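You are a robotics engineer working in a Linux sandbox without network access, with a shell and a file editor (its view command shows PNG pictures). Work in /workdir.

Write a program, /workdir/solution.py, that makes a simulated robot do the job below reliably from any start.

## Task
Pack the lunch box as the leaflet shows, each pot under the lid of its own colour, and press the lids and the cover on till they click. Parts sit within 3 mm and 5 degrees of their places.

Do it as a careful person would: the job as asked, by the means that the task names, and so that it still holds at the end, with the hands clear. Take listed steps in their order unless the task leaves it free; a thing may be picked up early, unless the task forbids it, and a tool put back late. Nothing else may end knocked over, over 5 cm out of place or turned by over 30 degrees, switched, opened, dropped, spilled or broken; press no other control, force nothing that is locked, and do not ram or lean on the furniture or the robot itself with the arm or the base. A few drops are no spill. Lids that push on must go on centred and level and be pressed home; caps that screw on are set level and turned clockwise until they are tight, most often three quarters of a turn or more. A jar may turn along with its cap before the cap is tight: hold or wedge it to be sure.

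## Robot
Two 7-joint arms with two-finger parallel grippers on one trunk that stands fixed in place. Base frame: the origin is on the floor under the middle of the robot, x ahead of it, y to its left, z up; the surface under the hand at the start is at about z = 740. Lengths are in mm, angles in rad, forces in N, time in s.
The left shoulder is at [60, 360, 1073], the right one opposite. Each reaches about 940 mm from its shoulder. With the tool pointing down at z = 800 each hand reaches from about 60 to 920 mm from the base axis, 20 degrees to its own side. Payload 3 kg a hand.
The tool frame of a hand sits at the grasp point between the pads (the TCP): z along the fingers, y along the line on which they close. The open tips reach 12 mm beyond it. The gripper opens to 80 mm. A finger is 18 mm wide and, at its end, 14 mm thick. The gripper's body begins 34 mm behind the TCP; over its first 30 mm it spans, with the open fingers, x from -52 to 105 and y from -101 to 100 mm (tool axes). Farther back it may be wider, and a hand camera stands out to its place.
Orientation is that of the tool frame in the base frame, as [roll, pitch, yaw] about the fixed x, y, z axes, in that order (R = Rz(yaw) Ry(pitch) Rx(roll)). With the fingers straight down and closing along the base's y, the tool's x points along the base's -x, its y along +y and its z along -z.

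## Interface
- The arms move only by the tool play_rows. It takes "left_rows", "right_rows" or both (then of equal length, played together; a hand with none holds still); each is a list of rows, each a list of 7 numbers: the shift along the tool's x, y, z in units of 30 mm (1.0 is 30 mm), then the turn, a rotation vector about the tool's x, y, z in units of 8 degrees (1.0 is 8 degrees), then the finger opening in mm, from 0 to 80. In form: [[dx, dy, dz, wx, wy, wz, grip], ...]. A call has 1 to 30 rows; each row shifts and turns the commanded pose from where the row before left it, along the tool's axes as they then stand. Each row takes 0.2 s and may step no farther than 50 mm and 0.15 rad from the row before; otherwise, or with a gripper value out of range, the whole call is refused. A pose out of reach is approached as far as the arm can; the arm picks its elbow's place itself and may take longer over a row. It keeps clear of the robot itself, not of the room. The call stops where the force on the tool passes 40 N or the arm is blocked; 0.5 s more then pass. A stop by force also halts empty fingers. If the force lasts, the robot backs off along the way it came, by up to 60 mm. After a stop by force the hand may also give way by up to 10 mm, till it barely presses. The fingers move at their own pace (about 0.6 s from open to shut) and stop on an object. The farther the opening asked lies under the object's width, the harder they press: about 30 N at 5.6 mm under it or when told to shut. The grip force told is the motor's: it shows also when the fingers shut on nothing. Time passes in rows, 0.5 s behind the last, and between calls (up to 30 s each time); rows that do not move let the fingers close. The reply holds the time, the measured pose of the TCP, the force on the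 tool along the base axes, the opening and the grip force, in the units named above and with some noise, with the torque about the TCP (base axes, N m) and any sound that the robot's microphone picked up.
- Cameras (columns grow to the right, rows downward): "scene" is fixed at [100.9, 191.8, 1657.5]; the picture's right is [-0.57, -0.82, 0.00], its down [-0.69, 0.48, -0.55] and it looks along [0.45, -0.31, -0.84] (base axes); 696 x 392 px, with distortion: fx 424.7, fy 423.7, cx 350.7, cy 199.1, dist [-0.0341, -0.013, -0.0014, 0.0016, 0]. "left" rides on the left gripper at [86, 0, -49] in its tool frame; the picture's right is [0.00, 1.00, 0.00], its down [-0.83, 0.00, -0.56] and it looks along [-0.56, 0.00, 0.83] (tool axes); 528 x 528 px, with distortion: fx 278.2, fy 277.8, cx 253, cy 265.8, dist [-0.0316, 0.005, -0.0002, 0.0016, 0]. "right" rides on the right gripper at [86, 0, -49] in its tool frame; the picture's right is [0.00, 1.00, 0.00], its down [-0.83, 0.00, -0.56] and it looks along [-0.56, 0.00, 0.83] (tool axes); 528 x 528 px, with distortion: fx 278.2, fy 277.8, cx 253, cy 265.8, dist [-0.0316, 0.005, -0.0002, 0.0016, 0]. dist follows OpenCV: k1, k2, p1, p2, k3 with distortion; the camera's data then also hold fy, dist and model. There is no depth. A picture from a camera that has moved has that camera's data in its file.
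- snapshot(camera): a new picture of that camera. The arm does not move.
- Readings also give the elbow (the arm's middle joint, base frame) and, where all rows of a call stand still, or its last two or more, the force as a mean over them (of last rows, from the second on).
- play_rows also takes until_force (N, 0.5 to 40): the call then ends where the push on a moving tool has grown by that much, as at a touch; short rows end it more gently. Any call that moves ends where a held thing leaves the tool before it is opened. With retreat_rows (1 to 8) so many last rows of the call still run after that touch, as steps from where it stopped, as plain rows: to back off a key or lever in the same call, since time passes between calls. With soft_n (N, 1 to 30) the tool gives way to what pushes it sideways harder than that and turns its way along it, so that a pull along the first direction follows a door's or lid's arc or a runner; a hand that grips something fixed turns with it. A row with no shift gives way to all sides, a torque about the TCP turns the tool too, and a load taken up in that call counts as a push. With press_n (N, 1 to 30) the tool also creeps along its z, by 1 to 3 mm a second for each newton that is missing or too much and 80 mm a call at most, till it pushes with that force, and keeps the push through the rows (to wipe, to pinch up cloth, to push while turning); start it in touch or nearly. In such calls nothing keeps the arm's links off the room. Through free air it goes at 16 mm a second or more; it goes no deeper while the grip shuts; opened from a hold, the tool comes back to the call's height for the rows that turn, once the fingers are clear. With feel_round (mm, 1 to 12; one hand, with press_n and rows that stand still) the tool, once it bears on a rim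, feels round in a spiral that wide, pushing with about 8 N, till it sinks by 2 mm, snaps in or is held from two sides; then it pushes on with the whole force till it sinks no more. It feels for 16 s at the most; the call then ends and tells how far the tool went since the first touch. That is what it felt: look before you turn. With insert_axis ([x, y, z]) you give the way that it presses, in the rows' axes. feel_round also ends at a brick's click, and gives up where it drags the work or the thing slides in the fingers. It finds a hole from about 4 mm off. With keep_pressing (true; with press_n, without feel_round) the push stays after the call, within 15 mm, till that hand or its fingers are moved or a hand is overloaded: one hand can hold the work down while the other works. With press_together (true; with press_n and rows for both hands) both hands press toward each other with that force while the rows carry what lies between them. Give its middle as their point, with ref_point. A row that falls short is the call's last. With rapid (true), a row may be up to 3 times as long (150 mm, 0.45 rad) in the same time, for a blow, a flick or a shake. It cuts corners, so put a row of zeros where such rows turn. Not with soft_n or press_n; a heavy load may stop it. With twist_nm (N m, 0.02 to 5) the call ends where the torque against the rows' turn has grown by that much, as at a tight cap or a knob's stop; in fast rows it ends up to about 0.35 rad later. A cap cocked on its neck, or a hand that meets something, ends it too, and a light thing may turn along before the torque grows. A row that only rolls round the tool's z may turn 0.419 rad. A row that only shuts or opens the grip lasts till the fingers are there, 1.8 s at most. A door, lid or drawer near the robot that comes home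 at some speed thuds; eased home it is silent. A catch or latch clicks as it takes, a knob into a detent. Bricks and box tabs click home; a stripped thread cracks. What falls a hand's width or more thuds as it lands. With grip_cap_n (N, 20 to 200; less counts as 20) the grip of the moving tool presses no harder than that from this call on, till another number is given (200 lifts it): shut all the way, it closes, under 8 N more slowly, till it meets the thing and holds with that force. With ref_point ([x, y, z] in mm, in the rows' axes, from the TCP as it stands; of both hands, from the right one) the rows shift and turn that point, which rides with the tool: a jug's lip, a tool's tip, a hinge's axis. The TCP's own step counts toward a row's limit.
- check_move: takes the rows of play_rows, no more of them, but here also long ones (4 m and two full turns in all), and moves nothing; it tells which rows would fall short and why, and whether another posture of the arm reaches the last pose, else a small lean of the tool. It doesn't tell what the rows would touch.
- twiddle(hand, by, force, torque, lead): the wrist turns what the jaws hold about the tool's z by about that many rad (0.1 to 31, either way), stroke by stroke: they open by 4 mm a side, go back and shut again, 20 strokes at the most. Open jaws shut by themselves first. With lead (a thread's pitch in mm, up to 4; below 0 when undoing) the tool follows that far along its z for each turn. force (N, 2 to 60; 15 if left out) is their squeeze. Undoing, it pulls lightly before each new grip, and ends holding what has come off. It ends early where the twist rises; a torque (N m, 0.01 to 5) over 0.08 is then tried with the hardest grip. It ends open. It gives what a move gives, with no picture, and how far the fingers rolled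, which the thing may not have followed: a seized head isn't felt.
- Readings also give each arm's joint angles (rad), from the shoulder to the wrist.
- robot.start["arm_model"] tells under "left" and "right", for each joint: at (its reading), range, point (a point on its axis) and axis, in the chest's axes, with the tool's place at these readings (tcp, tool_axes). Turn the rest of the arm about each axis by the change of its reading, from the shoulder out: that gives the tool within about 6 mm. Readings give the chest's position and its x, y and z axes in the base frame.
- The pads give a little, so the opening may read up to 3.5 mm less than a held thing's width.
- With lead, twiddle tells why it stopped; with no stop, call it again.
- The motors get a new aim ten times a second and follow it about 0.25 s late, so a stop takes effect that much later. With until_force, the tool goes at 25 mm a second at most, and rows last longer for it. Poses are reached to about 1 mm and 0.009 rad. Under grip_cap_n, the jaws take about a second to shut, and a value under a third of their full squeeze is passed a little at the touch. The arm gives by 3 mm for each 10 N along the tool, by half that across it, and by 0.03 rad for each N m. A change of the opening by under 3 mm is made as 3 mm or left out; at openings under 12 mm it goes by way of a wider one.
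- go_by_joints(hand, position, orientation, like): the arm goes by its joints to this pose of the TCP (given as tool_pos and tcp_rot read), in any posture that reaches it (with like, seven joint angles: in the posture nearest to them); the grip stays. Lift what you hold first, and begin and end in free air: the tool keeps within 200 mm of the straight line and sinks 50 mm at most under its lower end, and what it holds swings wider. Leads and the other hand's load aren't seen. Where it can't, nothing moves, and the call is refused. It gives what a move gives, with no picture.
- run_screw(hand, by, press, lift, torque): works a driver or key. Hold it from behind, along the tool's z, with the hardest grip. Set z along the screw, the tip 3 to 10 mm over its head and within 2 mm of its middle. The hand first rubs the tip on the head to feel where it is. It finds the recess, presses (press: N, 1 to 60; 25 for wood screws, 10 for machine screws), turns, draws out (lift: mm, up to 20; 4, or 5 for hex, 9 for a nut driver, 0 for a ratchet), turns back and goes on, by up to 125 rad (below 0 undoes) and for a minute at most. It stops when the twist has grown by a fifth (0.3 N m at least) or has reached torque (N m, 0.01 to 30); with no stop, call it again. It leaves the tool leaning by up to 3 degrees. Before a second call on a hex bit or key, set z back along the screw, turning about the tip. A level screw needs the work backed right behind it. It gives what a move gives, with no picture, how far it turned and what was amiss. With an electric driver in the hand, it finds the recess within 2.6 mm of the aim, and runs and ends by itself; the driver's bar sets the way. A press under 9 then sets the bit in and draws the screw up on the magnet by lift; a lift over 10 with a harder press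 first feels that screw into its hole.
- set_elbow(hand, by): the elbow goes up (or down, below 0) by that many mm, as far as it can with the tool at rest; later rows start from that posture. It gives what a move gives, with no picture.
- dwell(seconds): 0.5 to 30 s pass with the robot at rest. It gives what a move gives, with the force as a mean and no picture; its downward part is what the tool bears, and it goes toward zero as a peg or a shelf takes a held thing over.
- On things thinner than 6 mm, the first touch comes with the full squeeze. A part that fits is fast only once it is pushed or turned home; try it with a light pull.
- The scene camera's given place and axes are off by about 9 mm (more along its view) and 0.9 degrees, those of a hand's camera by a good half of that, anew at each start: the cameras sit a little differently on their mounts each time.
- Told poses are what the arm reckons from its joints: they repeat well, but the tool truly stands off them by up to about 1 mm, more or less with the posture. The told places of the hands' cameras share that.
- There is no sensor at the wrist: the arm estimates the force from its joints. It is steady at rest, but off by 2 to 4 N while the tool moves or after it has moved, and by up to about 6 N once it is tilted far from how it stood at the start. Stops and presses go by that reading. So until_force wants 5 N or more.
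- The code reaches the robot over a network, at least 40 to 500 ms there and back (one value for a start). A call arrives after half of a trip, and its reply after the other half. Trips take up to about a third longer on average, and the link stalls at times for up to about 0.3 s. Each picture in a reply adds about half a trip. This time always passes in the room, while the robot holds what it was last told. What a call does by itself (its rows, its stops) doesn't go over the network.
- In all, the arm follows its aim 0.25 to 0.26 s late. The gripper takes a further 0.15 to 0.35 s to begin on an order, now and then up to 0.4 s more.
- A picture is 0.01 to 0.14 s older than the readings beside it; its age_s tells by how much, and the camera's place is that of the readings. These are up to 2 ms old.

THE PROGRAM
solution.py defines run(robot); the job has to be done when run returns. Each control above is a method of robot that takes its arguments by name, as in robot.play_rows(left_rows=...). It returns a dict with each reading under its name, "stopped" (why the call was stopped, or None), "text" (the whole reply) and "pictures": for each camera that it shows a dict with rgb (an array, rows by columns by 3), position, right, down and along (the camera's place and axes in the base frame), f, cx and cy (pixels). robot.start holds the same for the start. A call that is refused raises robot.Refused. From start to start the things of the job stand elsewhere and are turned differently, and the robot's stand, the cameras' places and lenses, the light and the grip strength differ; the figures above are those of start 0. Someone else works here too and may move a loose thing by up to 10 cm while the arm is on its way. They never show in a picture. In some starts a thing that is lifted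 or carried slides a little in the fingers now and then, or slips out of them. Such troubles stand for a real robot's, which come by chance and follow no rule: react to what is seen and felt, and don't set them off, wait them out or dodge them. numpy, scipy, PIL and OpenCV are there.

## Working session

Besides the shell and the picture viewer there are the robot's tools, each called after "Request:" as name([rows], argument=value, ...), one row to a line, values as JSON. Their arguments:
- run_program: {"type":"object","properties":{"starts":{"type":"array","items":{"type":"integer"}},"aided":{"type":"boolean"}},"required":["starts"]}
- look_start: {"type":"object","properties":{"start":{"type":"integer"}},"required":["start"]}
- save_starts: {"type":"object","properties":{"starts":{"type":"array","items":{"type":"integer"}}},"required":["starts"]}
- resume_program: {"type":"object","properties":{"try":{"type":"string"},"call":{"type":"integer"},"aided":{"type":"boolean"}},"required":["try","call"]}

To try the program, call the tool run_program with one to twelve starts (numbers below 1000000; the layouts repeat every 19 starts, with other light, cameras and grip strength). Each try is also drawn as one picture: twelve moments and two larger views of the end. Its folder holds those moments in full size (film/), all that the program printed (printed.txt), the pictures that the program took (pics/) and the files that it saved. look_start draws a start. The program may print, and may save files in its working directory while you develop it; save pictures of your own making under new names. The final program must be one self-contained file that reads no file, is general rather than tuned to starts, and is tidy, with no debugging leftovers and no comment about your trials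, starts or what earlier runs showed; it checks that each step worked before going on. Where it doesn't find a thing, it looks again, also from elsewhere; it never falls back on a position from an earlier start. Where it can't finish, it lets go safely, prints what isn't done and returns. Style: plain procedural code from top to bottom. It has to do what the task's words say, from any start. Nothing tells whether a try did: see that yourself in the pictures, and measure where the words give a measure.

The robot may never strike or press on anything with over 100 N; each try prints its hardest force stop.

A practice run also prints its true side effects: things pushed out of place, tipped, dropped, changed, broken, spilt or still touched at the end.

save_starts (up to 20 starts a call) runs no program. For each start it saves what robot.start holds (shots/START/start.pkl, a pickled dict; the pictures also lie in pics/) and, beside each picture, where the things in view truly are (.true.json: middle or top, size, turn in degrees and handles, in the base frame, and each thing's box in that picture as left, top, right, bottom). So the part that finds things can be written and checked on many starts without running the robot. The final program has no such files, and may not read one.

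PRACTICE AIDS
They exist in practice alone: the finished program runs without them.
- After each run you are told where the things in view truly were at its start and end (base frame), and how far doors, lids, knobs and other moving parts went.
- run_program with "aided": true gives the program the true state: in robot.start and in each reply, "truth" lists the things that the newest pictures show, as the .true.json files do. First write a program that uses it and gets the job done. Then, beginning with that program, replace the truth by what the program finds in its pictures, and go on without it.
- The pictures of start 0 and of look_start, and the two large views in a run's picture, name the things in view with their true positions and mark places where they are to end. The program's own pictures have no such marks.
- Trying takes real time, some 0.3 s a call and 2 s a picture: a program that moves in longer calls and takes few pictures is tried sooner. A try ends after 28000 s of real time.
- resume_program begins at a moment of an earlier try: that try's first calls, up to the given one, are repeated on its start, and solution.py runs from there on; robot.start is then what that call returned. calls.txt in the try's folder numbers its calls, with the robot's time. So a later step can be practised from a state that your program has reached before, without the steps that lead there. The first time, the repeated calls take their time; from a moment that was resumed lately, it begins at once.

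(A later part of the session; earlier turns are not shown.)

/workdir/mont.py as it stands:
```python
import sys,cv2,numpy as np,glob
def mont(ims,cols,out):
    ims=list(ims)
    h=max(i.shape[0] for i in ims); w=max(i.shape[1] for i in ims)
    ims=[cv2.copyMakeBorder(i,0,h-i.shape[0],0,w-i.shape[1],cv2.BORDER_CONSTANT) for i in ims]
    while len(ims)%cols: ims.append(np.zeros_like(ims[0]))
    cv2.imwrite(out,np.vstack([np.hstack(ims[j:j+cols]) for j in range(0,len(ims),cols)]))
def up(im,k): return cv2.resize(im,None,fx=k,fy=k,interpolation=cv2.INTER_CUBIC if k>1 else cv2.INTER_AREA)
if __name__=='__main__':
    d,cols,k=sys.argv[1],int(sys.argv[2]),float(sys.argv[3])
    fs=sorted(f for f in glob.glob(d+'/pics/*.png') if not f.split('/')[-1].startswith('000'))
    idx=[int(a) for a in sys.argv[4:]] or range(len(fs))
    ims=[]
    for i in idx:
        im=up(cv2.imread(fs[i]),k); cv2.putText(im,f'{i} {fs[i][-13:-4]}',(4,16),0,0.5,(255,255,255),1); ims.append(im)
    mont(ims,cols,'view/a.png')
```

Request:
run_program(starts=[170,171,172,173,174,175,176,177,178,179,180,181], aided=false)

```text
start 170: the program ran to its end; ended at 841 s after 498 calls; force stops 0; side effects: none; picture: runs/037_start170/film.png
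truly, at the start (base frame, mm): lunch box middle [661.0, -173.0, 753.0], turned -84.0 degrees; white divider middle [552.0, -366.0, 760.0], turned -96.0 degrees; orange divider middle [594.0, -371.0, 760.0], turned -96.0 degrees; red pot middle [615.0, -21.0, 761.0], turned 148.0 degrees; yellow pot middle [450.0, 48.0, 761.0], turned 17.0 degrees; green pot middle [798.0, 91.0, 761.0], turned 173.0 degrees; blue pot middle [465.0, -73.0, 761.0], turned 38.0 degrees; ice pack middle [480.0, -206.0, 757.0], turned 14.0 degrees; picnic spoon middle [446.0, -446.0, 746.0], turned 82.0 degrees; red lid middle [719.0, 5.0, 746.0], turned 12.0 degrees; yellow lid middle [790.0, -230.0, 746.0], turned -69.0 degrees; green lid middle [899.0, 140.0, 746.0], turned 58.0 degrees; blue lid middle [544.0, 160.0, 746.0], turned -47.0 degrees; lunch box cover middle [740.0, -409.0, 768.0], turned -104.0 degrees; grinding cone middle [580.0, 235.0, 753.0], turned -90.0 degrees; thumb nut middle [580.0, 302.0, 746.0], turned -90.0 degrees
truly, at the end (base frame, mm): lunch box middle [662.0, -172.0, 753.0], turned -85.0 degrees; white divider middle [659.0, -146.0, 760.0], turned -84.0 degrees; orange divider middle [659.0, -146.0, 760.0], turned -175.0 degrees; yellow pot middle [693.0, -176.0, 765.0], turned -22.0 degrees; blue pot middle [631.0, -182.0, 765.0], turned 3.0 degrees; ice pack middle [668.0, -236.0, 761.0], turned -85.0 degrees; picnic spoon middle [669.0, -236.0, 779.0], turned -85.0 degrees; yellow lid middle [693.0, -176.0, 783.0], turned -64.0 degrees; green lid middle [625.0, -117.0, 783.0], turned 137.0 degrees; blue lid middle [631.0, -182.0, 783.0], turned -87.0 degrees; lunch box cover middle [662.0, -172.0, 787.0], turned -85.0 degrees; napkin middle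 [473.0, -699.0, 759.0], its own corners [[562.0, -659.0, 741.0], [558.0, -757.0, 744.0], [455.0, -792.0, 741.0], [416.0, -588.0, 743.0]], 25% lying open; slotted block middle [573.0, -369.0, 746.0], turned -96.0 degrees

start 171: the program ran to its end; ended at 752 s after 437 calls; force stops 0; side effects: none; picture: runs/037_start171/film.png
truly, at the start (base frame, mm): lunch box middle [697.0, -232.0, 753.0], turned 141.0 degrees; white divider middle [535.0, -443.0, 760.0], turned -88.0 degrees; orange divider middle [577.0, -441.0, 760.0], turned -88.0 degrees; red pot middle [384.0, -26.0, 761.0], turned 131.0 degrees; yellow pot middle [732.0, 50.0, 761.0], turned -23.0 degrees; green pot middle [359.0, -182.0, 761.0], turned 39.0 degrees; blue pot middle [525.0, -192.0, 761.0], turned 1.0 degrees; ice pack middle [426.0, -282.0, 757.0], turned 63.0 degrees; picnic spoon middle [589.0, -551.0, 746.0], turned -93.0 degrees; red lid middle [553.0, 69.0, 746.0], turned -36.0 degrees; yellow lid middle [526.0, -83.0, 746.0], turned -23.0 degrees; green lid middle [672.0, -72.0, 746.0], turned -96.0 degrees; blue lid middle [818.0, 42.0, 746.0], turned -61.0 degrees; lunch box cover middle [730.0, -470.0, 768.0], turned -89.0 degrees; slotted block middle [556.0, -442.0, 746.0], turned -88.0 degrees; grinding cone middle [530.0, 185.0, 753.0], turned -90.0 degrees
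truly, at the end (base frame, mm): lunch box middle [699.0, -232.0, 753.0], turned 141.0 degrees; white divider middle [719.0, -249.0, 760.0], turned -39.0 degrees; orange divider middle [719.0, -249.0, 760.0], turned -129.0 degrees; red pot middle [724.0, -294.0, 765.0], turned 134.0 degrees; yellow pot middle [673.0, -252.0, 765.0], turned -9.0 degrees; ice pack middle [649.0, -191.0, 761.0], turned 140.0 degrees; picnic spoon middle [649.0, -191.0, 779.0], turned 141.0 degrees; red lid middle [724.0, -294.0, 783.0], turned -30.0 degrees; yellow lid middle [673.0, -252.0, 783.0], turned -4.0 degrees; green lid middle [763.0, -245.0, 783.0], turned -161.0 degrees; blue lid middle [713.0, -203.0, 783.0], turned -121.0 degrees; lunch box cover middle [699.0, -232.0, 787.0], turned -39.0 degrees; napkin middle [423.0, -749.0, 759.0], its own corners [[512.0, -709.0, 741.0], [508.0, -807.0, 744.0], [405.0, -842.0, 741.0], [366.0, -638.0, 743.0]], 25% lying open; slotted block middle [556.0, -442.0, 746.0], turned -88.0 degrees; mill case middle [690.0, 435.0, 825.0], turned -90.0 degrees; bearing bush middle [587.0, 310.0, 749.0], turned -90.0 degrees

start 172: the program ran to its end; ended at 838 s after 485 calls; force stops 0; side effects: none; picture: runs/037_start172/film.png
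truly, at the start (base frame, mm): lunch box middle [691.0, -109.0, 753.0], turned 164.0 degrees; white divider middle [477.0, -349.0, 760.0], turned -101.0 degrees; orange divider middle [518.0, -357.0, 760.0], turned -101.0 degrees; red pot middle [391.0, -181.0, 761.0], turned 17.0 degrees; yellow pot middle [693.0, 48.0, 761.0], turned 165.0 degrees; green pot middle [494.0, -135.0, 761.0], turned -71.0 degrees; blue pot middle [581.0, 192.0, 761.0], turned -176.0 degrees; ice pack middle [623.0, -339.0, 757.0], turned -3.0 degrees; picnic spoon middle [579.0, -492.0, 746.0], turned -1.0 degrees; red lid middle [351.0, 174.0, 746.0], turned -11.0 degrees; yellow lid middle [735.0, 160.0, 746.0], turned -123.0 degrees; green lid middle [364.0, -96.0, 746.0], turned -96.0 degrees; blue lid middle [895.0, 144.0, 746.0], turned 101.0 degrees; lunch box cover middle [746.0, -317.0, 768.0], turned -93.0 degrees; crank grip middle [650.0, 233.0, 758.0], turned -90.0 degrees; slotted block middle [497.0, -353.0, 746.0], turned -101.0 degrees
truly, at the end (base frame, mm): lunch box middle [693.0, -109.0, 753.0], turned 165.0 degrees; orange divider middle [718.0, -116.0, 760.0], turned -105.0 degrees; red pot middle [741.0, -155.0, 765.0], turned -28.0 degrees; yellow pot middle [678.0, -138.0, 765.0], turned 119.0 degrees; red lid middle [741.0, -155.0, 783.0], turned -88.0 degrees; yellow lid middle [678.0, -138.0, 783.0], turned -174.0 degrees; green lid middle [757.0, -95.0, 783.0], turned -145.0 degrees; blue lid middle [694.0, -78.0, 783.0], turned -3.0 degrees; lunch box cover middle [693.0, -109.0, 787.0], turned 165.0 degrees; napkin middle [423.0, -649.0, 759.0], its own corners [[512.0, -609.0, 741.0], [508.0, -707.0, 744.0], [405.0, -742.0, 741.0], [366.0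, -538.0, 743.0]], 25% lying open; slotted block middle [497.0, -353.0, 746.0], turned -101.0 degrees

start 173: the program ran to its end; ended at 1008 s after 494 calls; force stops 0; side effects: none; picture: runs/037_start173/film.png
truly, at the start (base frame, mm): lunch box middle [680.0, -80.0, 753.0], turned -90.0 degrees; white divider middle [556.0, -273.0, 760.0], turned -89.0 degrees; orange divider middle [598.0, -273.0, 760.0], turned -89.0 degrees; red pot middle [452.0, 95.0, 761.0], turned -22.0 degrees; yellow pot middle [568.0, -5.0, 761.0], turned -11.0 degrees; green pot middle [552.0, 89.0, 761.0], turned -124.0 degrees; blue pot middle [554.0, 179.0, 761.0], turned -62.0 degrees; ice pack middle [457.0, -171.0, 757.0], turned 121.0 degrees; picnic spoon middle [445.0, -341.0, 746.0], turned 174.0 degrees; red lid middle [803.0, 47.0, 746.0], turned 130.0 degrees; yellow lid middle [805.0, 210.0, 746.0], turned -119.0 degrees; green lid middle [710.0, 133.0, 746.0], turned -37.0 degrees; blue lid middle [808.0, -131.0, 746.0], turned -113.0 degrees; lunch box cover middle [741.0, -359.0, 768.0], turned -63.0 degrees; dome nut middle [642.0, 335.0, 751.0], turned -90.0 degrees; crank grip middle [700.0, 283.0, 758.0], turned -90.0 degrees
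truly, at the end (base frame, mm): lunch box middle [681.0, -80.0, 753.0], turned -90.0 degrees; white divider middle [681.0, -54.0, 760.0], turned -90.0 degrees; orange divider middle [681.0, -54.0, 760.0], turned 180.0 degrees; red pot middle [712.0, -21.0, 765.0], turned -67.0 degrees; yellow pot middle [712.0, -85.0, 765.0], turned -51.0 degrees; blue pot middle [650.0, -87.0, 765.0], turned -106.0 degrees; ice pack middle [682.0, -146.0, 761.0], turned 90.0 degrees; picnic spoon middle [682.0, -146.0, 779.0], turned -90.0 degrees; red lid middle [712.0, -21.0, 783.0], turned 13.0 degrees; yellow lid middle [712.0, -85.0, 783.0], turned -111.0 degrees; green lid middle [650.0, -20.0, 783.0], turned -22.0 degrees; blue lid middle [650.0, -87.0, 783.0], turned -81.0 degrees; lunch box cover middle [681.0, -80.0, 787.0], turned -90.0 degrees; napkin middle [473.0, -599.0, 759.0], its own corners [[562.0, -559.0, 741.0], [558.0, -657.0, 744.0], [455.0, -692.0, 741.0], [416.0, -488.0, 743.0]], 25% lying open; thumb nut middle [580.0, 460.0, 746.0], turned -90.0 degrees; thumb nut middle [580.0, 402.0, 746.0], turned -90.0 degrees

start 174: the program ran to its end; ended at 894 s after 486 calls; force stops 0; side effects: none; picture: runs/037_start174/film.png
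truly, at the start (base frame, mm): lunch box middle [557.0, -141.0, 753.0], turned 164.0 degrees; white divider middle [460.0, -342.0, 760.0], turned -89.0 degrees; orange divider middle [502.0, -341.0, 760.0], turned -89.0 degrees; red pot middle [370.0, -95.0, 761.0], turned 22.0 degrees; yellow pot middle [470.0, 190.0, 761.0], turned 7.0 degrees; green pot middle [599.0, 32.0, 761.0], turned 62.0 degrees; blue pot middle [584.0, 190.0, 761.0], turned -27.0 degrees; ice pack middle [732.0, -133.0, 757.0], turned 177.0 degrees; picnic spoon middle [519.0, -474.0, 746.0], turned -115.0 degrees; red lid middle [754.0, 166.0, 746.0], turned -45.0 degrees; yellow lid middle [731.0, 72.0, 746.0], turned -167.0 degrees; green lid middle [449.0, 41.0, 746.0], turned -56.0 degrees; blue lid middle [899.0, 179.0, 746.0], turned 154.0 degrees; lunch box cover middle [741.0, -357.0, 768.0], turned -91.0 degrees; pillar middle [659.0, 400.0, 781.0], turned -90.0 degrees; pillar middle [715.0, 400.0, 781.0], turned -90.0 degrees
truly, at the end (base frame, mm): lunch box middle [558.0, -141.0, 753.0], turned 164.0 degrees; orange divider middle [584.0, -148.0, 760.0], turned -106.0 degrees; red pot middle [606.0, -188.0, 765.0], turned -37.0 degrees; red lid middle [606.0, -188.0, 783.0], turned -51.0 degrees; blue lid middle [560.0, -109.0, 783.0], turned -156.0 degrees; lunch box cover middle [558.0, -141.0, 787.0], turned 164.0 degrees; napkin middle [423.0, -649.0, 759.0], its own corners [[512.0, -609.0, 741.0], [508.0, -707.0, 744.0], [405.0, -742.0, 741.0], [366.0, -538.0, 743.0]], 25% lying open; slotted block middle [481.0, -342.0, 746.0], turned -89.0 degrees; mill case middle [690.0, 535.0, 825.0], turned -90.0 degrees; pillar middle [659.0, 400.0, 781.0], turned -90.0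 degrees; pillar middle [715.0, 400.0, 781.0], turned -90.0 degrees

start 175: the program ran to its end; ended at 856 s after 479 calls; force stops 0; side effects: none; picture: runs/037_start175/film.png
truly, at the start (base frame, mm): lunch box middle [435.0, -89.0, 753.0], turned 14.0 degrees; white divider middle [474.0, -298.0, 760.0], turned -91.0 degrees; orange divider middle [516.0, -299.0, 760.0], turned -91.0 degrees; red pot middle [524.0, 180.0, 761.0], turned 84.0 degrees; yellow pot middle [758.0, 37.0, 761.0], turned 7.0 degrees; green pot middle [659.0, -7.0, 761.0], turned -21.0 degrees; blue pot middle [487.0, 68.0, 761.0], turned 103.0 degrees; ice pack middle [602.0, -314.0, 757.0], turned -4.0 degrees; picnic spoon middle [591.0, -113.0, 746.0], turned -174.0 degrees; red lid middle [614.0, 191.0, 746.0], turned 34.0 degrees; yellow lid middle [777.0, 251.0, 746.0], turned 91.0 degrees; green lid middle [652.0, 94.0, 746.0], turned 36.0 degrees; blue lid middle [729.0, -134.0, 746.0], turned -106.0 degrees; lunch box cover middle [718.0, -321.0, 768.0], turned -89.0 degrees; crank grip middle [650.0, 283.0, 758.0], turned -90.0 degrees; dome nut middle [592.0, 335.0, 751.0], turned -90.0 degrees
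truly, at the end (base frame, mm): lunch box middle [436.0, -88.0, 753.0], turned 14.0 degrees; white divider middle [409.0, -95.0, 760.0], turned -166.0 degrees; orange divider middle [410.0, -94.0, 760.0], turned -76.0 degrees; red pot middle [370.0, -71.0, 765.0], turned 50.0 degrees; yellow pot middle [434.0, -56.0, 765.0], turned -81.0 degrees; green pot middle [385.0, -133.0, 765.0], turned -35.0 degrees; blue pot middle [448.0, -117.0, 765.0], turned 75.0 degrees; ice pack middle [498.0, -72.0, 761.0], turned 14.0 degrees; picnic spoon middle [499.0, -72.0, 779.0], turned 14.0 degrees; red lid middle [370.0, -71.0, 783.0], turned -26.0 degrees; yellow lid middle [434.0, -56.0, 783.0], turned -115.0 degrees; green lid middle [385.0, -133.0, 783.0], turned -10.0 degrees; lunch box cover middle [436.0, -88.0, 787.0], turned -166.0 degrees; napkin middle [423.0, -599.0, 759.0], its own corners [[512.0, -559.0, 741.0], [508.0, -657.0, 744.0], [405.0, -692.0, 741.0], [366.0, -488.0, 743.0]], 25% lying open; red slat middle [360.0, -920.0, 746.0], turned -92.0 degrees; slotted block middle [495.0, -298.0, 746.0], turned -91.0 degrees

start 176: the program ran to its end; ended at 994 s after 491 calls; force stops 0; side effects: none; picture: runs/037_start176/film.png
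truly, at the start (base frame, mm): lunch box middle [677.0, -13.0, 753.0], turned -92.0 degrees; white divider middle [549.0, -208.0, 760.0], turned -94.0 degrees; orange divider middle [591.0, -211.0, 760.0], turned -94.0 degrees; red pot middle [673.0, 191.0, 761.0], turned 31.0 degrees; yellow pot middle [513.0, -61.0, 761.0], turned -10.0 degrees; green pot middle [809.0, -81.0, 761.0], turned 43.0 degrees; blue pot middle [473.0, 174.0, 761.0], turned -61.0 degrees; ice pack middle [649.0, -241.0, 757.0], turned 0.0 degrees; picnic spoon middle [427.0, -203.0, 746.0], turned -79.0 degrees; red lid middle [575.0, 194.0, 746.0], turned -143.0 degrees; yellow lid middle [800.0, 100.0, 746.0], turned 66.0 degrees; green lid middle [500.0, 69.0, 746.0], turned -80.0 degrees; blue lid middle [876.0, 287.0, 746.0], turned -112.0 degrees; lunch box cover middle [769.0, -262.0, 768.0], turned -97.0 degrees; grinding cone middle [580.0, 385.0, 753.0], turned -90.0 degrees; dome nut middle [642.0, 385.0, 751.0], turned -90.0 degrees
truly, at the end (base frame, mm): lunch box middle [679.0, -12.0, 753.0], turned -92.0 degrees; white divider middle [680.0, 15.0, 760.0], turned -92.0 degrees; orange divider middle [680.0, 14.0, 760.0], turned 178.0 degrees; yellow pot middle [709.0, -18.0, 765.0], turned -48.0 degrees; blue pot middle [647.0, -18.0, 765.0], turned -114.0 degrees; ice pack middle [677.0, -76.0, 761.0], turned -92.0 degrees; picnic spoon middle [676.0, -77.0, 779.0], turned -92.0 degrees; red lid middle [711.0, 46.0, 783.0], turned -131.0 degrees; yellow lid middle [709.0, -18.0, 783.0], turned 30.0 degrees; green lid middle [649.0, 48.0, 783.0], turned -125.0 degrees; blue lid middle [647.0, -18.0, 783.0], turned -101.0 degrees; lunch box cover middle [679.0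, -12.0, 787.0], turned -92.0 degrees; napkin middle [473.0, -549.0, 759.0], its own corners [[562.0, -509.0, 741.0], [558.0, -607.0, 744.0], [455.0, -642.0, 741.0], [416.0, -438.0, 743.0]], 25% lying open; thumb nut middle [580.0, 510.0, 746.0], turned -90.0 degrees; thumb nut middle [580.0, 452.0, 746.0], turned -90.0 degrees; bearing bush middle [637.0, 510.0, 749.0], turned -90.0 degrees

start 177: the program ran to its end; ended at 910 s after 511 calls; force stops 0; side effects: none; picture: runs/037_start177/film.png
truly, at the start (base frame, mm): lunch box middle [630.0, -30.0, 753.0], turned -90.0 degrees; white divider middle [486.0, -237.0, 760.0], turned -94.0 degrees; orange divider middle [528.0, -240.0, 760.0], turned -94.0 degrees; red pot middle [713.0, 133.0, 761.0], turned 7.0 degrees; yellow pot middle [495.0, 181.0, 761.0], turned -84.0 degrees; green pot middle [442.0, -101.0, 761.0], turned -15.0 degrees; blue pot middle [508.0, 64.0, 761.0], turned -140.0 degrees; ice pack middle [327.0, -214.0, 757.0], turned -118.0 degrees; picnic spoon middle [457.0, -380.0, 746.0], turned -72.0 degrees; red lid middle [582.0, 227.0, 746.0], turned 7.0 degrees; yellow lid middle [761.0, -55.0, 746.0], turned -42.0 degrees; green lid middle [607.0, 129.0, 746.0], turned 22.0 degrees; blue lid middle [833.0, 289.0, 746.0], turned 175.0 degrees; lunch box cover middle [685.0, -261.0, 768.0], turned -78.0 degrees; slotted block middle [507.0, -239.0, 746.0], turned -94.0 degrees; grinding cone middle [530.0, 385.0, 753.0], turned -90.0 degrees
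truly, at the end (base frame, mm): lunch box middle [631.0, -30.0, 753.0], turned -90.0 degrees; white divider middle [631.0, -3.0, 760.0], turned -90.0 degrees; orange divider middle [631.0, -3.0, 760.0], turned 180.0 degrees; red pot middle [663.0, 30.0, 765.0], turned 26.0 degrees; yellow pot middle [662.0, -36.0, 765.0], turned -135.0 degrees; blue pot middle [600.0, -35.0, 765.0], turned -179.0 degrees; red lid middle [663.0, 30.0, 783.0], turned 27.0 degrees; yellow lid middle [662.0, -36.0, 783.0], turned -9.0 degrees; green lid middle [601.0, 31.0, 783.0], turned -22.0 degrees; blue lid middle [600.0, -35.0, 783.0], turned 158.0 degrees; lunch box cover middle [631.0, -30.0, 787.0], turned -90.0 degrees; napkin middle [423.0, -549.0, 759.0], its own corners [[512.0, -509.0, 741.0], [508.0, -607.0, 744.0], [405.0, -642.0, 741.0], [366.0, -438.0, 743.0]], 25% lying open; bearing bush middle [587.0, 510.0, 749.0], turned -90.0 degrees; pillar middle [659.0, 500.0, 781.0], turned -90.0 degrees; dome nut middle [592.0, 385.0, 751.0], turned -90.0 degrees; red slat middle [360.0, -870.0, 746.0], turned -92.0 degrees

start 178: the program ran to its end; ended at 993 s after 586 calls; force stops 0; side effects: none; picture: runs/037_start178/film.png
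truly, at the start (base frame, mm): lunch box middle [694.0, -88.0, 753.0], turned 174.0 degrees; white divider middle [570.0, -330.0, 760.0], turned -75.0 degrees; orange divider middle [611.0, -320.0, 760.0], turned -75.0 degrees; red pot middle [545.0, -74.0, 761.0], turned 3.0 degrees; yellow pot middle [432.0, 122.0, 761.0], turned -50.0 degrees; green pot middle [613.0, 177.0, 761.0], turned 71.0 degrees; blue pot middle [403.0, -56.0, 761.0], turned 129.0 degrees; ice pack middle [590.0, -463.0, 757.0], turned -67.0 degrees; picnic spoon middle [479.0, -187.0, 746.0], turned -130.0 degrees; red lid middle [731.0, 72.0, 746.0], turned -157.0 degrees; yellow lid middle [850.0, 165.0, 746.0], turned 12.0 degrees; green lid middle [826.0, 62.0, 746.0], turned 55.0 degrees; blue lid middle [581.0, 59.0, 746.0], turned -43.0 degrees; lunch box cover middle [764.0, -304.0, 768.0], turned -90.0 degrees; slotted block middle [591.0, -325.0, 746.0], turned -75.0 degrees; grinding cone middle [580.0, 285.0, 753.0], turned -90.0 degrees
truly, at the end (base frame, mm): lunch box middle [696.0, -88.0, 753.0], turned 175.0 degrees; white divider middle [722.0, -91.0, 760.0], turned 175.0 degrees; orange divider middle [722.0, -90.0, 760.0], turned -95.0 degrees; red pot middle [752.0, -125.0, 765.0], turned -32.0 degrees; yellow pot middle [686.0, -119.0, 765.0], turned -105.0 degrees; ice pack middle [631.0, -82.0, 761.0], turned -6.0 degrees; picnic spoon middle [631.0, -82.0, 779.0], turned 175.0 degrees; red lid middle [752.0, -125.0, 783.0], turned 126.0 degrees; yellow lid middle [686.0, -119.0, 783.0], turned -71.0 degrees; green lid middle [757.0, -63.0, 783.0], turned -42.0 degrees; blue lid middle [692.0, -57.0, 783.0], turned -90.0 degrees; lunch box cover middle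 [696.0, -88.0, 787.0], turned 175.0 degrees; napkin middle [473.0, -649.0, 759.0], its own corners [[562.0, -609.0, 741.0], [558.0, -707.0, 744.0], [455.0, -742.0, 741.0], [416.0, -538.0, 743.0]], 25% lying open; thumb nut middle [580.0, 410.0, 746.0], turned -90.0 degrees; thumb nut middle [580.0, 352.0, 746.0], turned -90.0 degrees; bearing bush middle [637.0, 410.0, 749.0], turned -90.0 degrees

start 179: the program ran to its end; ended at 744 s after 434 calls; force stops 0; side effects: none; picture: runs/037_start179/film.png
truly, at the start (base frame, mm): lunch box middle [568.0, -135.0, 753.0], turned 165.0 degrees; white divider middle [491.0, -364.0, 760.0], turned -101.0 degrees; orange divider middle [532.0, -372.0, 760.0], turned -101.0 degrees; red pot middle [568.0, 147.0, 761.0], turned -84.0 degrees; yellow pot middle [678.0, 6.0, 761.0], turned -124.0 degrees; green pot middle [478.0, 130.0, 761.0], turned 64.0 degrees; blue pot middle [679.0, 161.0, 761.0], turned -156.0 degrees; ice pack middle [752.0, -177.0, 757.0], turned 17.0 degrees; picnic spoon middle [606.0, -371.0, 746.0], turned -175.0 degrees; red lid middle [563.0, 22.0, 746.0], turned 162.0 degrees; yellow lid middle [767.0, -54.0, 746.0], turned 22.0 degrees; green lid middle [334.0, -19.0, 746.0], turned -177.0 degrees; blue lid middle [806.0, 159.0, 746.0], turned 38.0 degrees; lunch box cover middle [732.0, -358.0, 768.0], turned -90.0 degrees; grinding cone middle [530.0, 285.0, 753.0], turned -90.0 degrees; dome nut middle [592.0, 285.0, 751.0], turned -90.0 degrees
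truly, at the end (base frame, mm): lunch box middle [569.0, -134.0, 753.0], turned 165.0 degrees; white divider middle [594.0, -141.0, 760.0], turned 165.0 degrees; orange divider middle [594.0, -141.0, 760.0], turned -105.0 degrees; red pot middle [619.0, -179.0, 765.0], turned -114.0 degrees; yellow pot middle [554.0, -162.0, 765.0], turned -162.0 degrees; green pot middle [634.0, -118.0, 765.0], turned 0.0 degrees; blue pot middle [570.0, -101.0, 765.0], turned -147.0 degrees; ice pack middle [505.0, -117.0, 761.0], turned -15.0 degrees; picnic spoon middle [505.0, -117.0, 779.0], turned 165.0 degrees; red lid middle [619.0, -179.0, 783.0], turned 103.0 degrees; yellow lid middle [554.0, -162.0, 783.0], turned 29.0 degrees; green lid middle [634.0, -118.0, 783.0], turned 76.0 degrees; blue lid middle [570.0, -101.0, 783.0], turned 39.0 degrees; lunch box cover middle [569.0, -134.0, 787.0], turned 165.0 degrees; napkin middle [423.0, -649.0, 759.0], its own corners [[512.0, -609.0, 741.0], [508.0, -707.0, 744.0], [405.0, -742.0, 741.0], [366.0, -538.0, 743.0]], 25% lying open; thumb nut middle [530.0, 410.0, 746.0], turned -90.0 degrees

start 180: the program ran to its end; ended at 911 s after 511 calls; force stops 0; side effects: none; picture: runs/037_start180/film.png
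truly, at the start (base frame, mm): lunch box middle [662.0, -89.0, 753.0], turned 8.0 degrees; white divider middle [439.0, -267.0, 760.0], turned -80.0 degrees; orange divider middle [481.0, -260.0, 760.0], turned -80.0 degrees; red pot middle [557.0, 164.0, 761.0], turned -53.0 degrees; yellow pot middle [453.0, -56.0, 761.0], turned 150.0 degrees; green pot middle [672.0, 77.0, 761.0], turned 24.0 degrees; blue pot middle [897.0, 203.0, 761.0], turned -173.0 degrees; ice pack middle [464.0, -137.0, 757.0], turned 91.0 degrees; picnic spoon middle [395.0, -417.0, 746.0], turned -4.0 degrees; red lid middle [760.0, 118.0, 746.0], turned -108.0 degrees; yellow lid middle [768.0, 216.0, 746.0], turned 15.0 degrees; green lid middle [342.0, -62.0, 746.0], turned 65.0 degrees; blue lid middle [572.0, 73.0, 746.0], turned 170.0 degrees; lunch box cover middle [683.0, -350.0, 768.0], turned -167.0 degrees; crank grip middle [650.0, 283.0, 758.0], turned -90.0 degrees; dome nut middle [592.0, 335.0, 751.0], turned -90.0 degrees
truly, at the end (base frame, mm): lunch box middle [664.0, -90.0, 753.0], turned 8.0 degrees; white divider middle [638.0, -94.0, 760.0], turned -172.0 degrees; orange divider middle [638.0, -94.0, 760.0], turned -82.0 degrees; yellow pot middle [666.0, -57.0, 765.0], turned 116.0 degrees; green pot middle [610.0, -129.0, 765.0], turned -3.0 degrees; blue pot middle [675.0, -120.0, 765.0], turned 105.0 degrees; ice pack middle [729.0, -81.0, 761.0], turned -172.0 degrees; picnic spoon middle [730.0, -80.0, 779.0], turned 8.0 degrees; red lid middle [601.0, -67.0, 783.0], turned 179.0 degrees; yellow lid middle [666.0, -57.0, 783.0], turned 112.0 degrees; blue lid middle [675.0, -120.0, 783.0], turned 132.0 degrees; lunch box cover middle [664.0, -90.0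, 787.0], turned -172.0 degrees; napkin middle [423.0, -599.0, 759.0], its own corners [[512.0, -559.0, 741.0], [508.0, -657.0, 744.0], [405.0, -692.0, 741.0], [366.0, -488.0, 743.0]], 25% lying open; bearing bush middle [587.0, 460.0, 749.0], turned -90.0 degrees; pillar middle [659.0, 450.0, 781.0], turned -90.0 degrees; mill case middle [690.0, 585.0, 825.0], turned -90.0 degrees

start 181: the program ran to its end; ended at 1039 s after 586 calls; force stops 0; side effects: none; picture: runs/037_start181/film.png
truly, at the start (base frame, mm): lunch box middle [677.0, -212.0, 753.0], turned -8.0 degrees; white divider middle [513.0, -430.0, 760.0], turned -81.0 degrees; orange divider middle [554.0, -423.0, 760.0], turned -81.0 degrees; red pot middle [536.0, 21.0, 761.0], turned 91.0 degrees; yellow pot middle [342.0, 55.0, 761.0], turned -135.0 degrees; green pot middle [443.0, 19.0, 761.0], turned 97.0 degrees; blue pot middle [718.0, 34.0, 761.0], turned -147.0 degrees; ice pack middle [394.0, -442.0, 757.0], turned 24.0 degrees; picnic spoon middle [456.0, -288.0, 746.0], turned -136.0 degrees; red lid middle [472.0, -133.0, 746.0], turned -25.0 degrees; yellow lid middle [732.0, 135.0, 746.0], turned 73.0 degrees; green lid middle [589.0, -65.0, 746.0], turned 62.0 degrees; blue lid middle [856.0, 82.0, 746.0], turned 135.0 degrees; lunch box cover middle [699.0, -465.0, 768.0], turned -117.0 degrees; dome nut middle [592.0, 235.0, 751.0], turned -90.0 degrees; crank grip middle [650.0, 183.0, 758.0], turned -90.0 degrees
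truly, at the end (base frame, mm): lunch box middle [678.0, -212.0, 753.0], turned -8.0 degrees; white divider middle [651.0, -208.0, 760.0], turned 172.0 degrees; orange divider middle [652.0, -208.0, 760.0], turned -98.0 degrees; red pot middle [623.0, -173.0, 765.0], turned 49.0 degrees; yellow pot middle [688.0, -182.0, 765.0], turned 155.0 degrees; green pot middle [614.0, -234.0, 765.0], turned 48.0 degrees; blue pot middle [680.0, -244.0, 765.0], turned 179.0 degrees; ice pack middle [742.0, -221.0, 761.0], turned -9.0 degrees; picnic spoon middle [743.0, -222.0, 779.0], turned -9.0 degrees; red lid middle [623.0, -173.0, 783.0], turned -63.0 degrees; yellow lid middle [688.0, -182.0, 783.0], turned -80.0 degrees; green lid middle [614.0, -234.0, 783.0], turned 24.0 degrees; blue lid middle [680.0, -244.0, 783.0], turned 26.0 degrees; lunch box cover middle [678.0, -212.0, 787.0], turned 172.0 degrees; napkin middle [423.0, -699.0, 759.0], its own corners [[512.0, -659.0, 741.0], [508.0, -757.0, 744.0], [405.0, -792.0, 741.0], [366.0, -588.0, 743.0]], 25% lying open; slotted block middle [533.0, -426.0, 746.0], turned -81.0 degrees
```

```bash
cd /workdir && cp solution.py solution_final_v1.py && ls runs/037_start174 runs/037_start174/film && ls runs/037_start174/pics | tail -8 && for d in runs/037_*; do echo "$d printed: [$(cat $d/printed.txt)] pics $(ls $d/pics/*.png | wc -l)"; done; tail -22 runs/037_start174/calls.txt | cut -c1-220; grep -il "left the tool" runs/037_*/calls.txt
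```

```text
runs/037_start174:
calls.txt
film
film.png
pics
printed.txt
solution.py

runs/037_start174/film:
00_0s.png
01_35s.png
02_58s.png
03_96s.png
04_157s.png
05_222s.png
06_281s.png
07_388s.png
08_540s.png
09_704s.png
10_783s.png
11_894s.png
510_right.json
510_right.png
513_right.json
513_right.png
523_right.json
523_right.png
537_right.json
537_right.png
runs/037_start170 printed: [] pics 74
runs/037_start171 printed: [] pics 66
runs/037_start172 printed: [] pics 78
runs/037_start173 printed: [] pics 80
runs/037_start174 printed: [] pics 73
runs/037_start175 printed: [] pics 71
runs/037_start176 printed: [] pics 73
runs/037_start177 printed: [] pics 74
runs/037_start178 printed: [] pics 86
runs/037_start179 printed: [] pics 68
runs/037_start180 printed: [] pics 81
runs/037_start181 printed: [] pics 108
465 854.8 s play_rows
466 856.4 s play_rows
467 858.1 s play_rows
468 860.1 s play_rows
469 861.4 s play_rows
470 865.2 s play_rows
471 865.3 s snapshot
472 866.8 s play_rows
473 868.7 s play_rows
474 870.2 s play_rows
475 871.6 s play_rows
476 873.1 s play_rows
477 874.5 s play_rows
478 876.6 s play_rows
479 880.2 s play_rows
480 881.8 s play_rows
481 884.1 s play_rows
482 885.7 s play_rows
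483 886.7 s play_rows
484 886.9 s snapshot
485 892.6 s play_rows
486 894.2 s go_by_joints
```

```bash
cd /workdir && cat > t58.py <<'E'
import sys,glob,cv2,numpy as np
run=sys.argv[1]
for tag,k in (('a',-4),('b',-1)):
    tiles=[]
    for d in sorted(glob.glob('runs/%s_start*'%run)):
        P=sorted([p for p in glob.glob(d+'/pics/*.png') if 'scene' not in p],key=lambda p:int(p.split('/')[-1].split('_')[0]))
        im=cv2.imread(P[k])[70:430,70:450].copy()
        cv2.putText(im,d.split('start')[1],(5,22),0,0.7,(255,255,255),2); tiles.append(im)
    while len(tiles)%4: tiles.append(tiles[0]*0)
    cv2.imwrite('view/%s.png'%tag,np.vstack([np.hstack(tiles[i:i+4]) for i in range(0,len(tiles),4)]))
E
python3 t58.py 037
```

```text
(no output)
```

View /workdir/view/a.png

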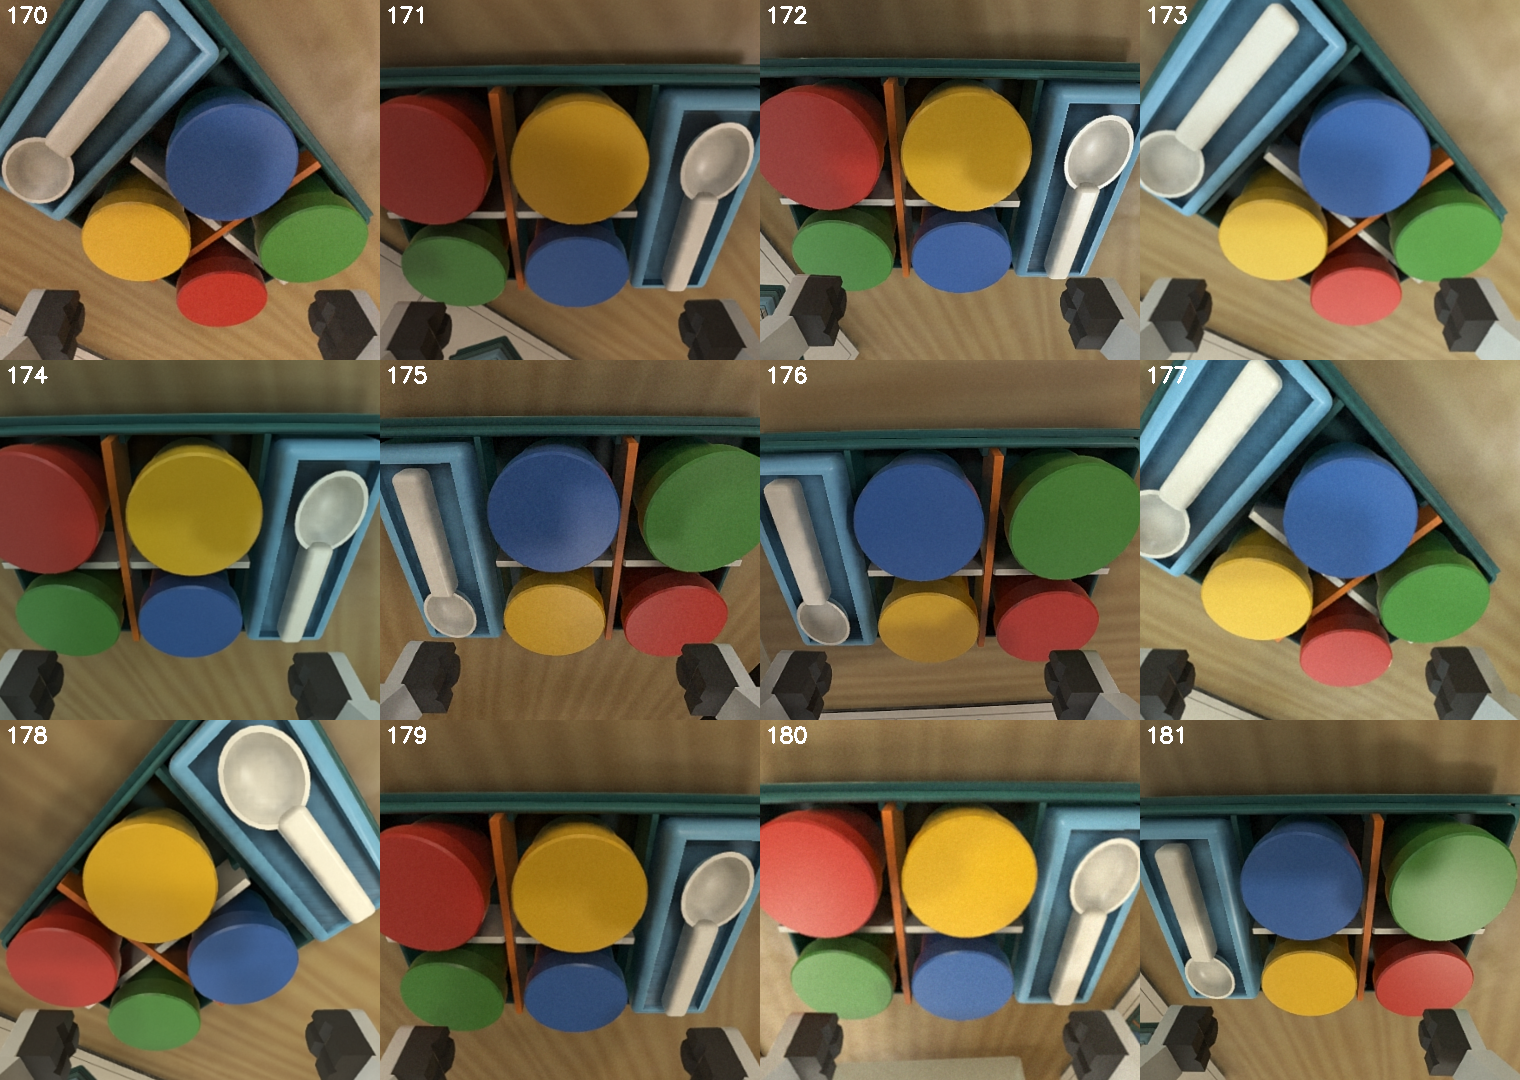

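View /workdir/view/b.png

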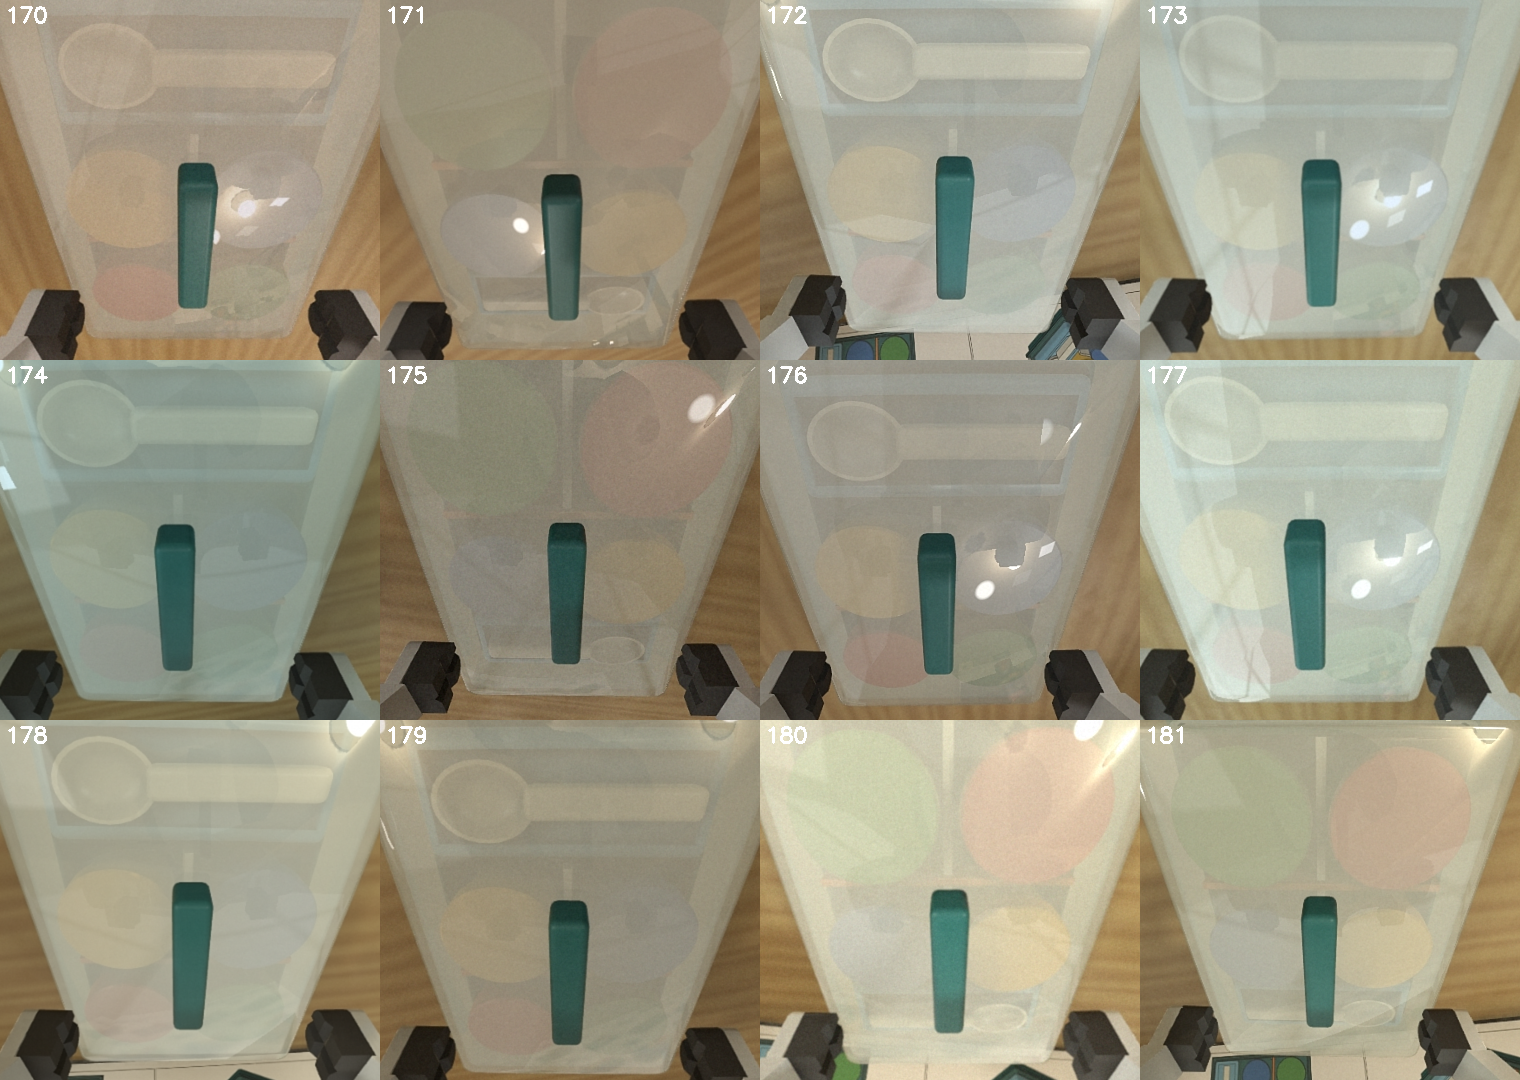

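```bash
cd /workdir && cat off.py | head -50; cat runs/037_start174/pics/510_right.json | head -c 900; echo; for d in runs/037_*; do echo -n "${d#*start}: "; awk '{printf "%s", ($4=="snapshot"?"P":($4=="go_by_joints"?"J":"."))}' $d/calls.txt | sed 's/\.\.\.\.\.\.\+/_/g; s/\.//g' ; echo; done
```

```text
import sys,pickle,glob,time
src=''.join(open(f).read() for f in sorted(glob.glob('src/[0-9]_*.py')))
exec(compile(src,'main','exec'))
from mont import mont,up
np.set_printoptions(precision=2,suppress=True,linewidth=220)
TN={'box':'lunch box','cover':'lunch box cover','spoon':'picnic spoon'}
def load(d):
    L=pickle.load(open(d+'/log.pkl','rb')); V=[]; TR={}
    for e in L:
        v=make_view(e['hand'],e['picture'],e['width']); v.read=e['tool']; v.tag=e['tag']; v.e=e; V.append(v)
        for t in e['truth'] or []: TR.setdefault(t['name'],t)
    W.things={}; W.packed=[]; W.held=None; W.mount={h:np.eye(4) for h in HANDS}; W.balance={h:white_balance([v for v in V if v.hand==h and v.tag=='survey']) for h in HANDS}
    return V,TR
def terr(name,T,TR):
    t=TR[TN.get(name,name)]; yaw=t['yaw']+(90 if name in('ice pack','spoon') else 0)
    return np.r_[T[:2,3]-t['centre'][:2],wrap(heading(T)-yaw,KIT[name].period) if KIT[name].period else 0]
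def show(v,items,k=1,reach=3,crop=False):
    im=up(v.rgb[:,:,::-1].copy(),k) if k!=1 else v.rgb[:,:,::-1].copy(); al=[]
    for name,T in items:
        p=project(v,apply(T,visible_outline(v,name,T,2)[0])); al.append(p); e=find_edges(v,name,T,reach)
        for q in (p+.5)*k: im[int(q[1]),int(q[0])]=(255,0,255)
        if k>1:
            for q in (e.pixels+.5)*k: cv2.circle(im,(int(q[0]),int(q[1])),1,(0,255,255),-1)
    if crop:
        al=np.concatenate(al); a=np.clip(al.min(0)-15,0,527)*k; b=np.clip(al.max(0)+15,0,527)*k; im=im[int(a[1]):int(b[1]),int(a[0]):int(b[0])]
    return im
def entries(d):
    L=pickle.load(open(d+'/log.pkl','rb'))
    for e in L: e['view']=make_view(e['hand'],e['picture'],e['width'])
    return L
def use(e):
    import copy
    vars(W).update(copy.deepcopy(e['state'])); return e['view']
def xyt(T): return np.r_[T[:3, 3], heading(T)]
{"position": [533.0, -223.3, 893.1], "right": [-0.9599, 0.2805, 0.0024], "down": [0.2336, 0.7949, 0.5599], "along": [0.1551, 0.538, -0.8286], "f": 278.2, "cx": 253.0, "cy": 265.8, "fy": 277.8, "dist": [-0.0316, 0.005, -0.0002, 0.0016, 0], "model": "radial", "age_s": 0.018}
170: JPPPPJPPPPPPPPPPPJPPPPPPJP_P_PP_P_PP_P_PP_P_PJP_P_PJP_P_PP_P_PP_PP_P_PP_PJP_JP_P_PP_P_PP_PP_P_PP_P_PPP_PPP_P_PJ
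171: JPPPPJPPPPPPPPPPPJPPPPPPJP_P_PP_P_PP_P_PP_P_PP_P_PP_P_PP_P_PP_P_PP_P_PJP_JP_P_PP_P_PP_P_PPPP_P_PJ
172: JPPPPJPPPPPPPPPPPJPPPPPPJP_P_PP_P_PP_P_PP_P_PP_P_PP_P_PP_P_P_PJP_JPPPPPPPPPPP_P_PP_P_PJP_JP_P_PP_P_PP_P_PPPP_P_PJ
173: JPPPPJPPPPPPPPPPPJPPPPPPJP_P_PP_P_PP_P_PP_P_PP_P_PP_P_PJP_JPPPPPPPPPPP_P_PJP_P_PP_P_PJP_P_PP_P_PP_P_PPP_PP_PPP_P_PJ
174: JPPPPJPPPPPPPPPPPJPPPPPPJP_P_PP_P_PP_P_PP_P_PP_P_PJP_P_PP_P_PJP_PJP_P_PJP_P_PP_PJP_P_JP_P_PP_PP_P_PP_P_PPPP_P_PJ
175: JPPPPJPPPPPPPPPPPJPPPPPPJP_P_PP_P_PP_P_PJP_P_PJP_P_PP_P_PJP_P_PP_JP_P_PP_PJP_P_PJP_PP_P_PP_P_PP_P_P_PPPP_P_PJ
176: JPPPPJPPPPPPPPPPPJPPPPPPJP_P_PP_P_PJP_P_PJP_P_PP_P_P_PP_P_PJP_P_PP_PP_P_PJP_P_P_PJP_JP_P_P_PP_P_PP_P_PP_PPPP_P_PJ
177: JPPPPJPPPPPPPPPPPJPPPPPPJP_P_PP_P_PJP_P_PJP_P_PP_P_PP_P_PJP_P_PJP_PP_P_PP_PP_P_PJP_P_PJP_PP_P_PP_P_P_PPP_PPP_P_PJ
178: JPPPPJPPPPPPPPPPPJPPPPPPJP_PPPPPPPPPP_P_P_PP_P_PP_P_PP_P_PP_P_PP_P_PJP_JP_P_PP_PJP_JP_P_P_PJP_JP_P_PP_P_PP_PP_P_PP_P_PPP_PPP_P_PJ
179: JPPPPJPPPPPPPPPPPJPPPPPPJP_P_PP_P_P_PP_P_PP_P_PP_P_PJP_P_PJP_P_PP_PP_P_PP_P_PJP_P_PJP_P_PP_P_PPPP_P_PJ
180: JPPPPJPPPPPPPPPPPJPPPPPPJP_P_PP_P_PP_P_PP_P_PP_P_PJP_PPPJPPPPPPJP_JP_P_PJP_P_PP_P_PJP_P_PP_PP_P_P_PP_PP_P_PP_P_PPPP_P_PJ
181: JPPPPJPPPPPPPPPPPJPPPPPPJP_P_PP_P_PP_PPPPPPPPPP_P_PP_PPPPPPPPPP_P_PP_P_PP_PPPPPPPPPP_P_PP_P_P_PJP_JP_P_PP_P_PJP_PPPJPPPPPPP_P_P_PP_P_PP_P_PPPP_P_PJ
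```

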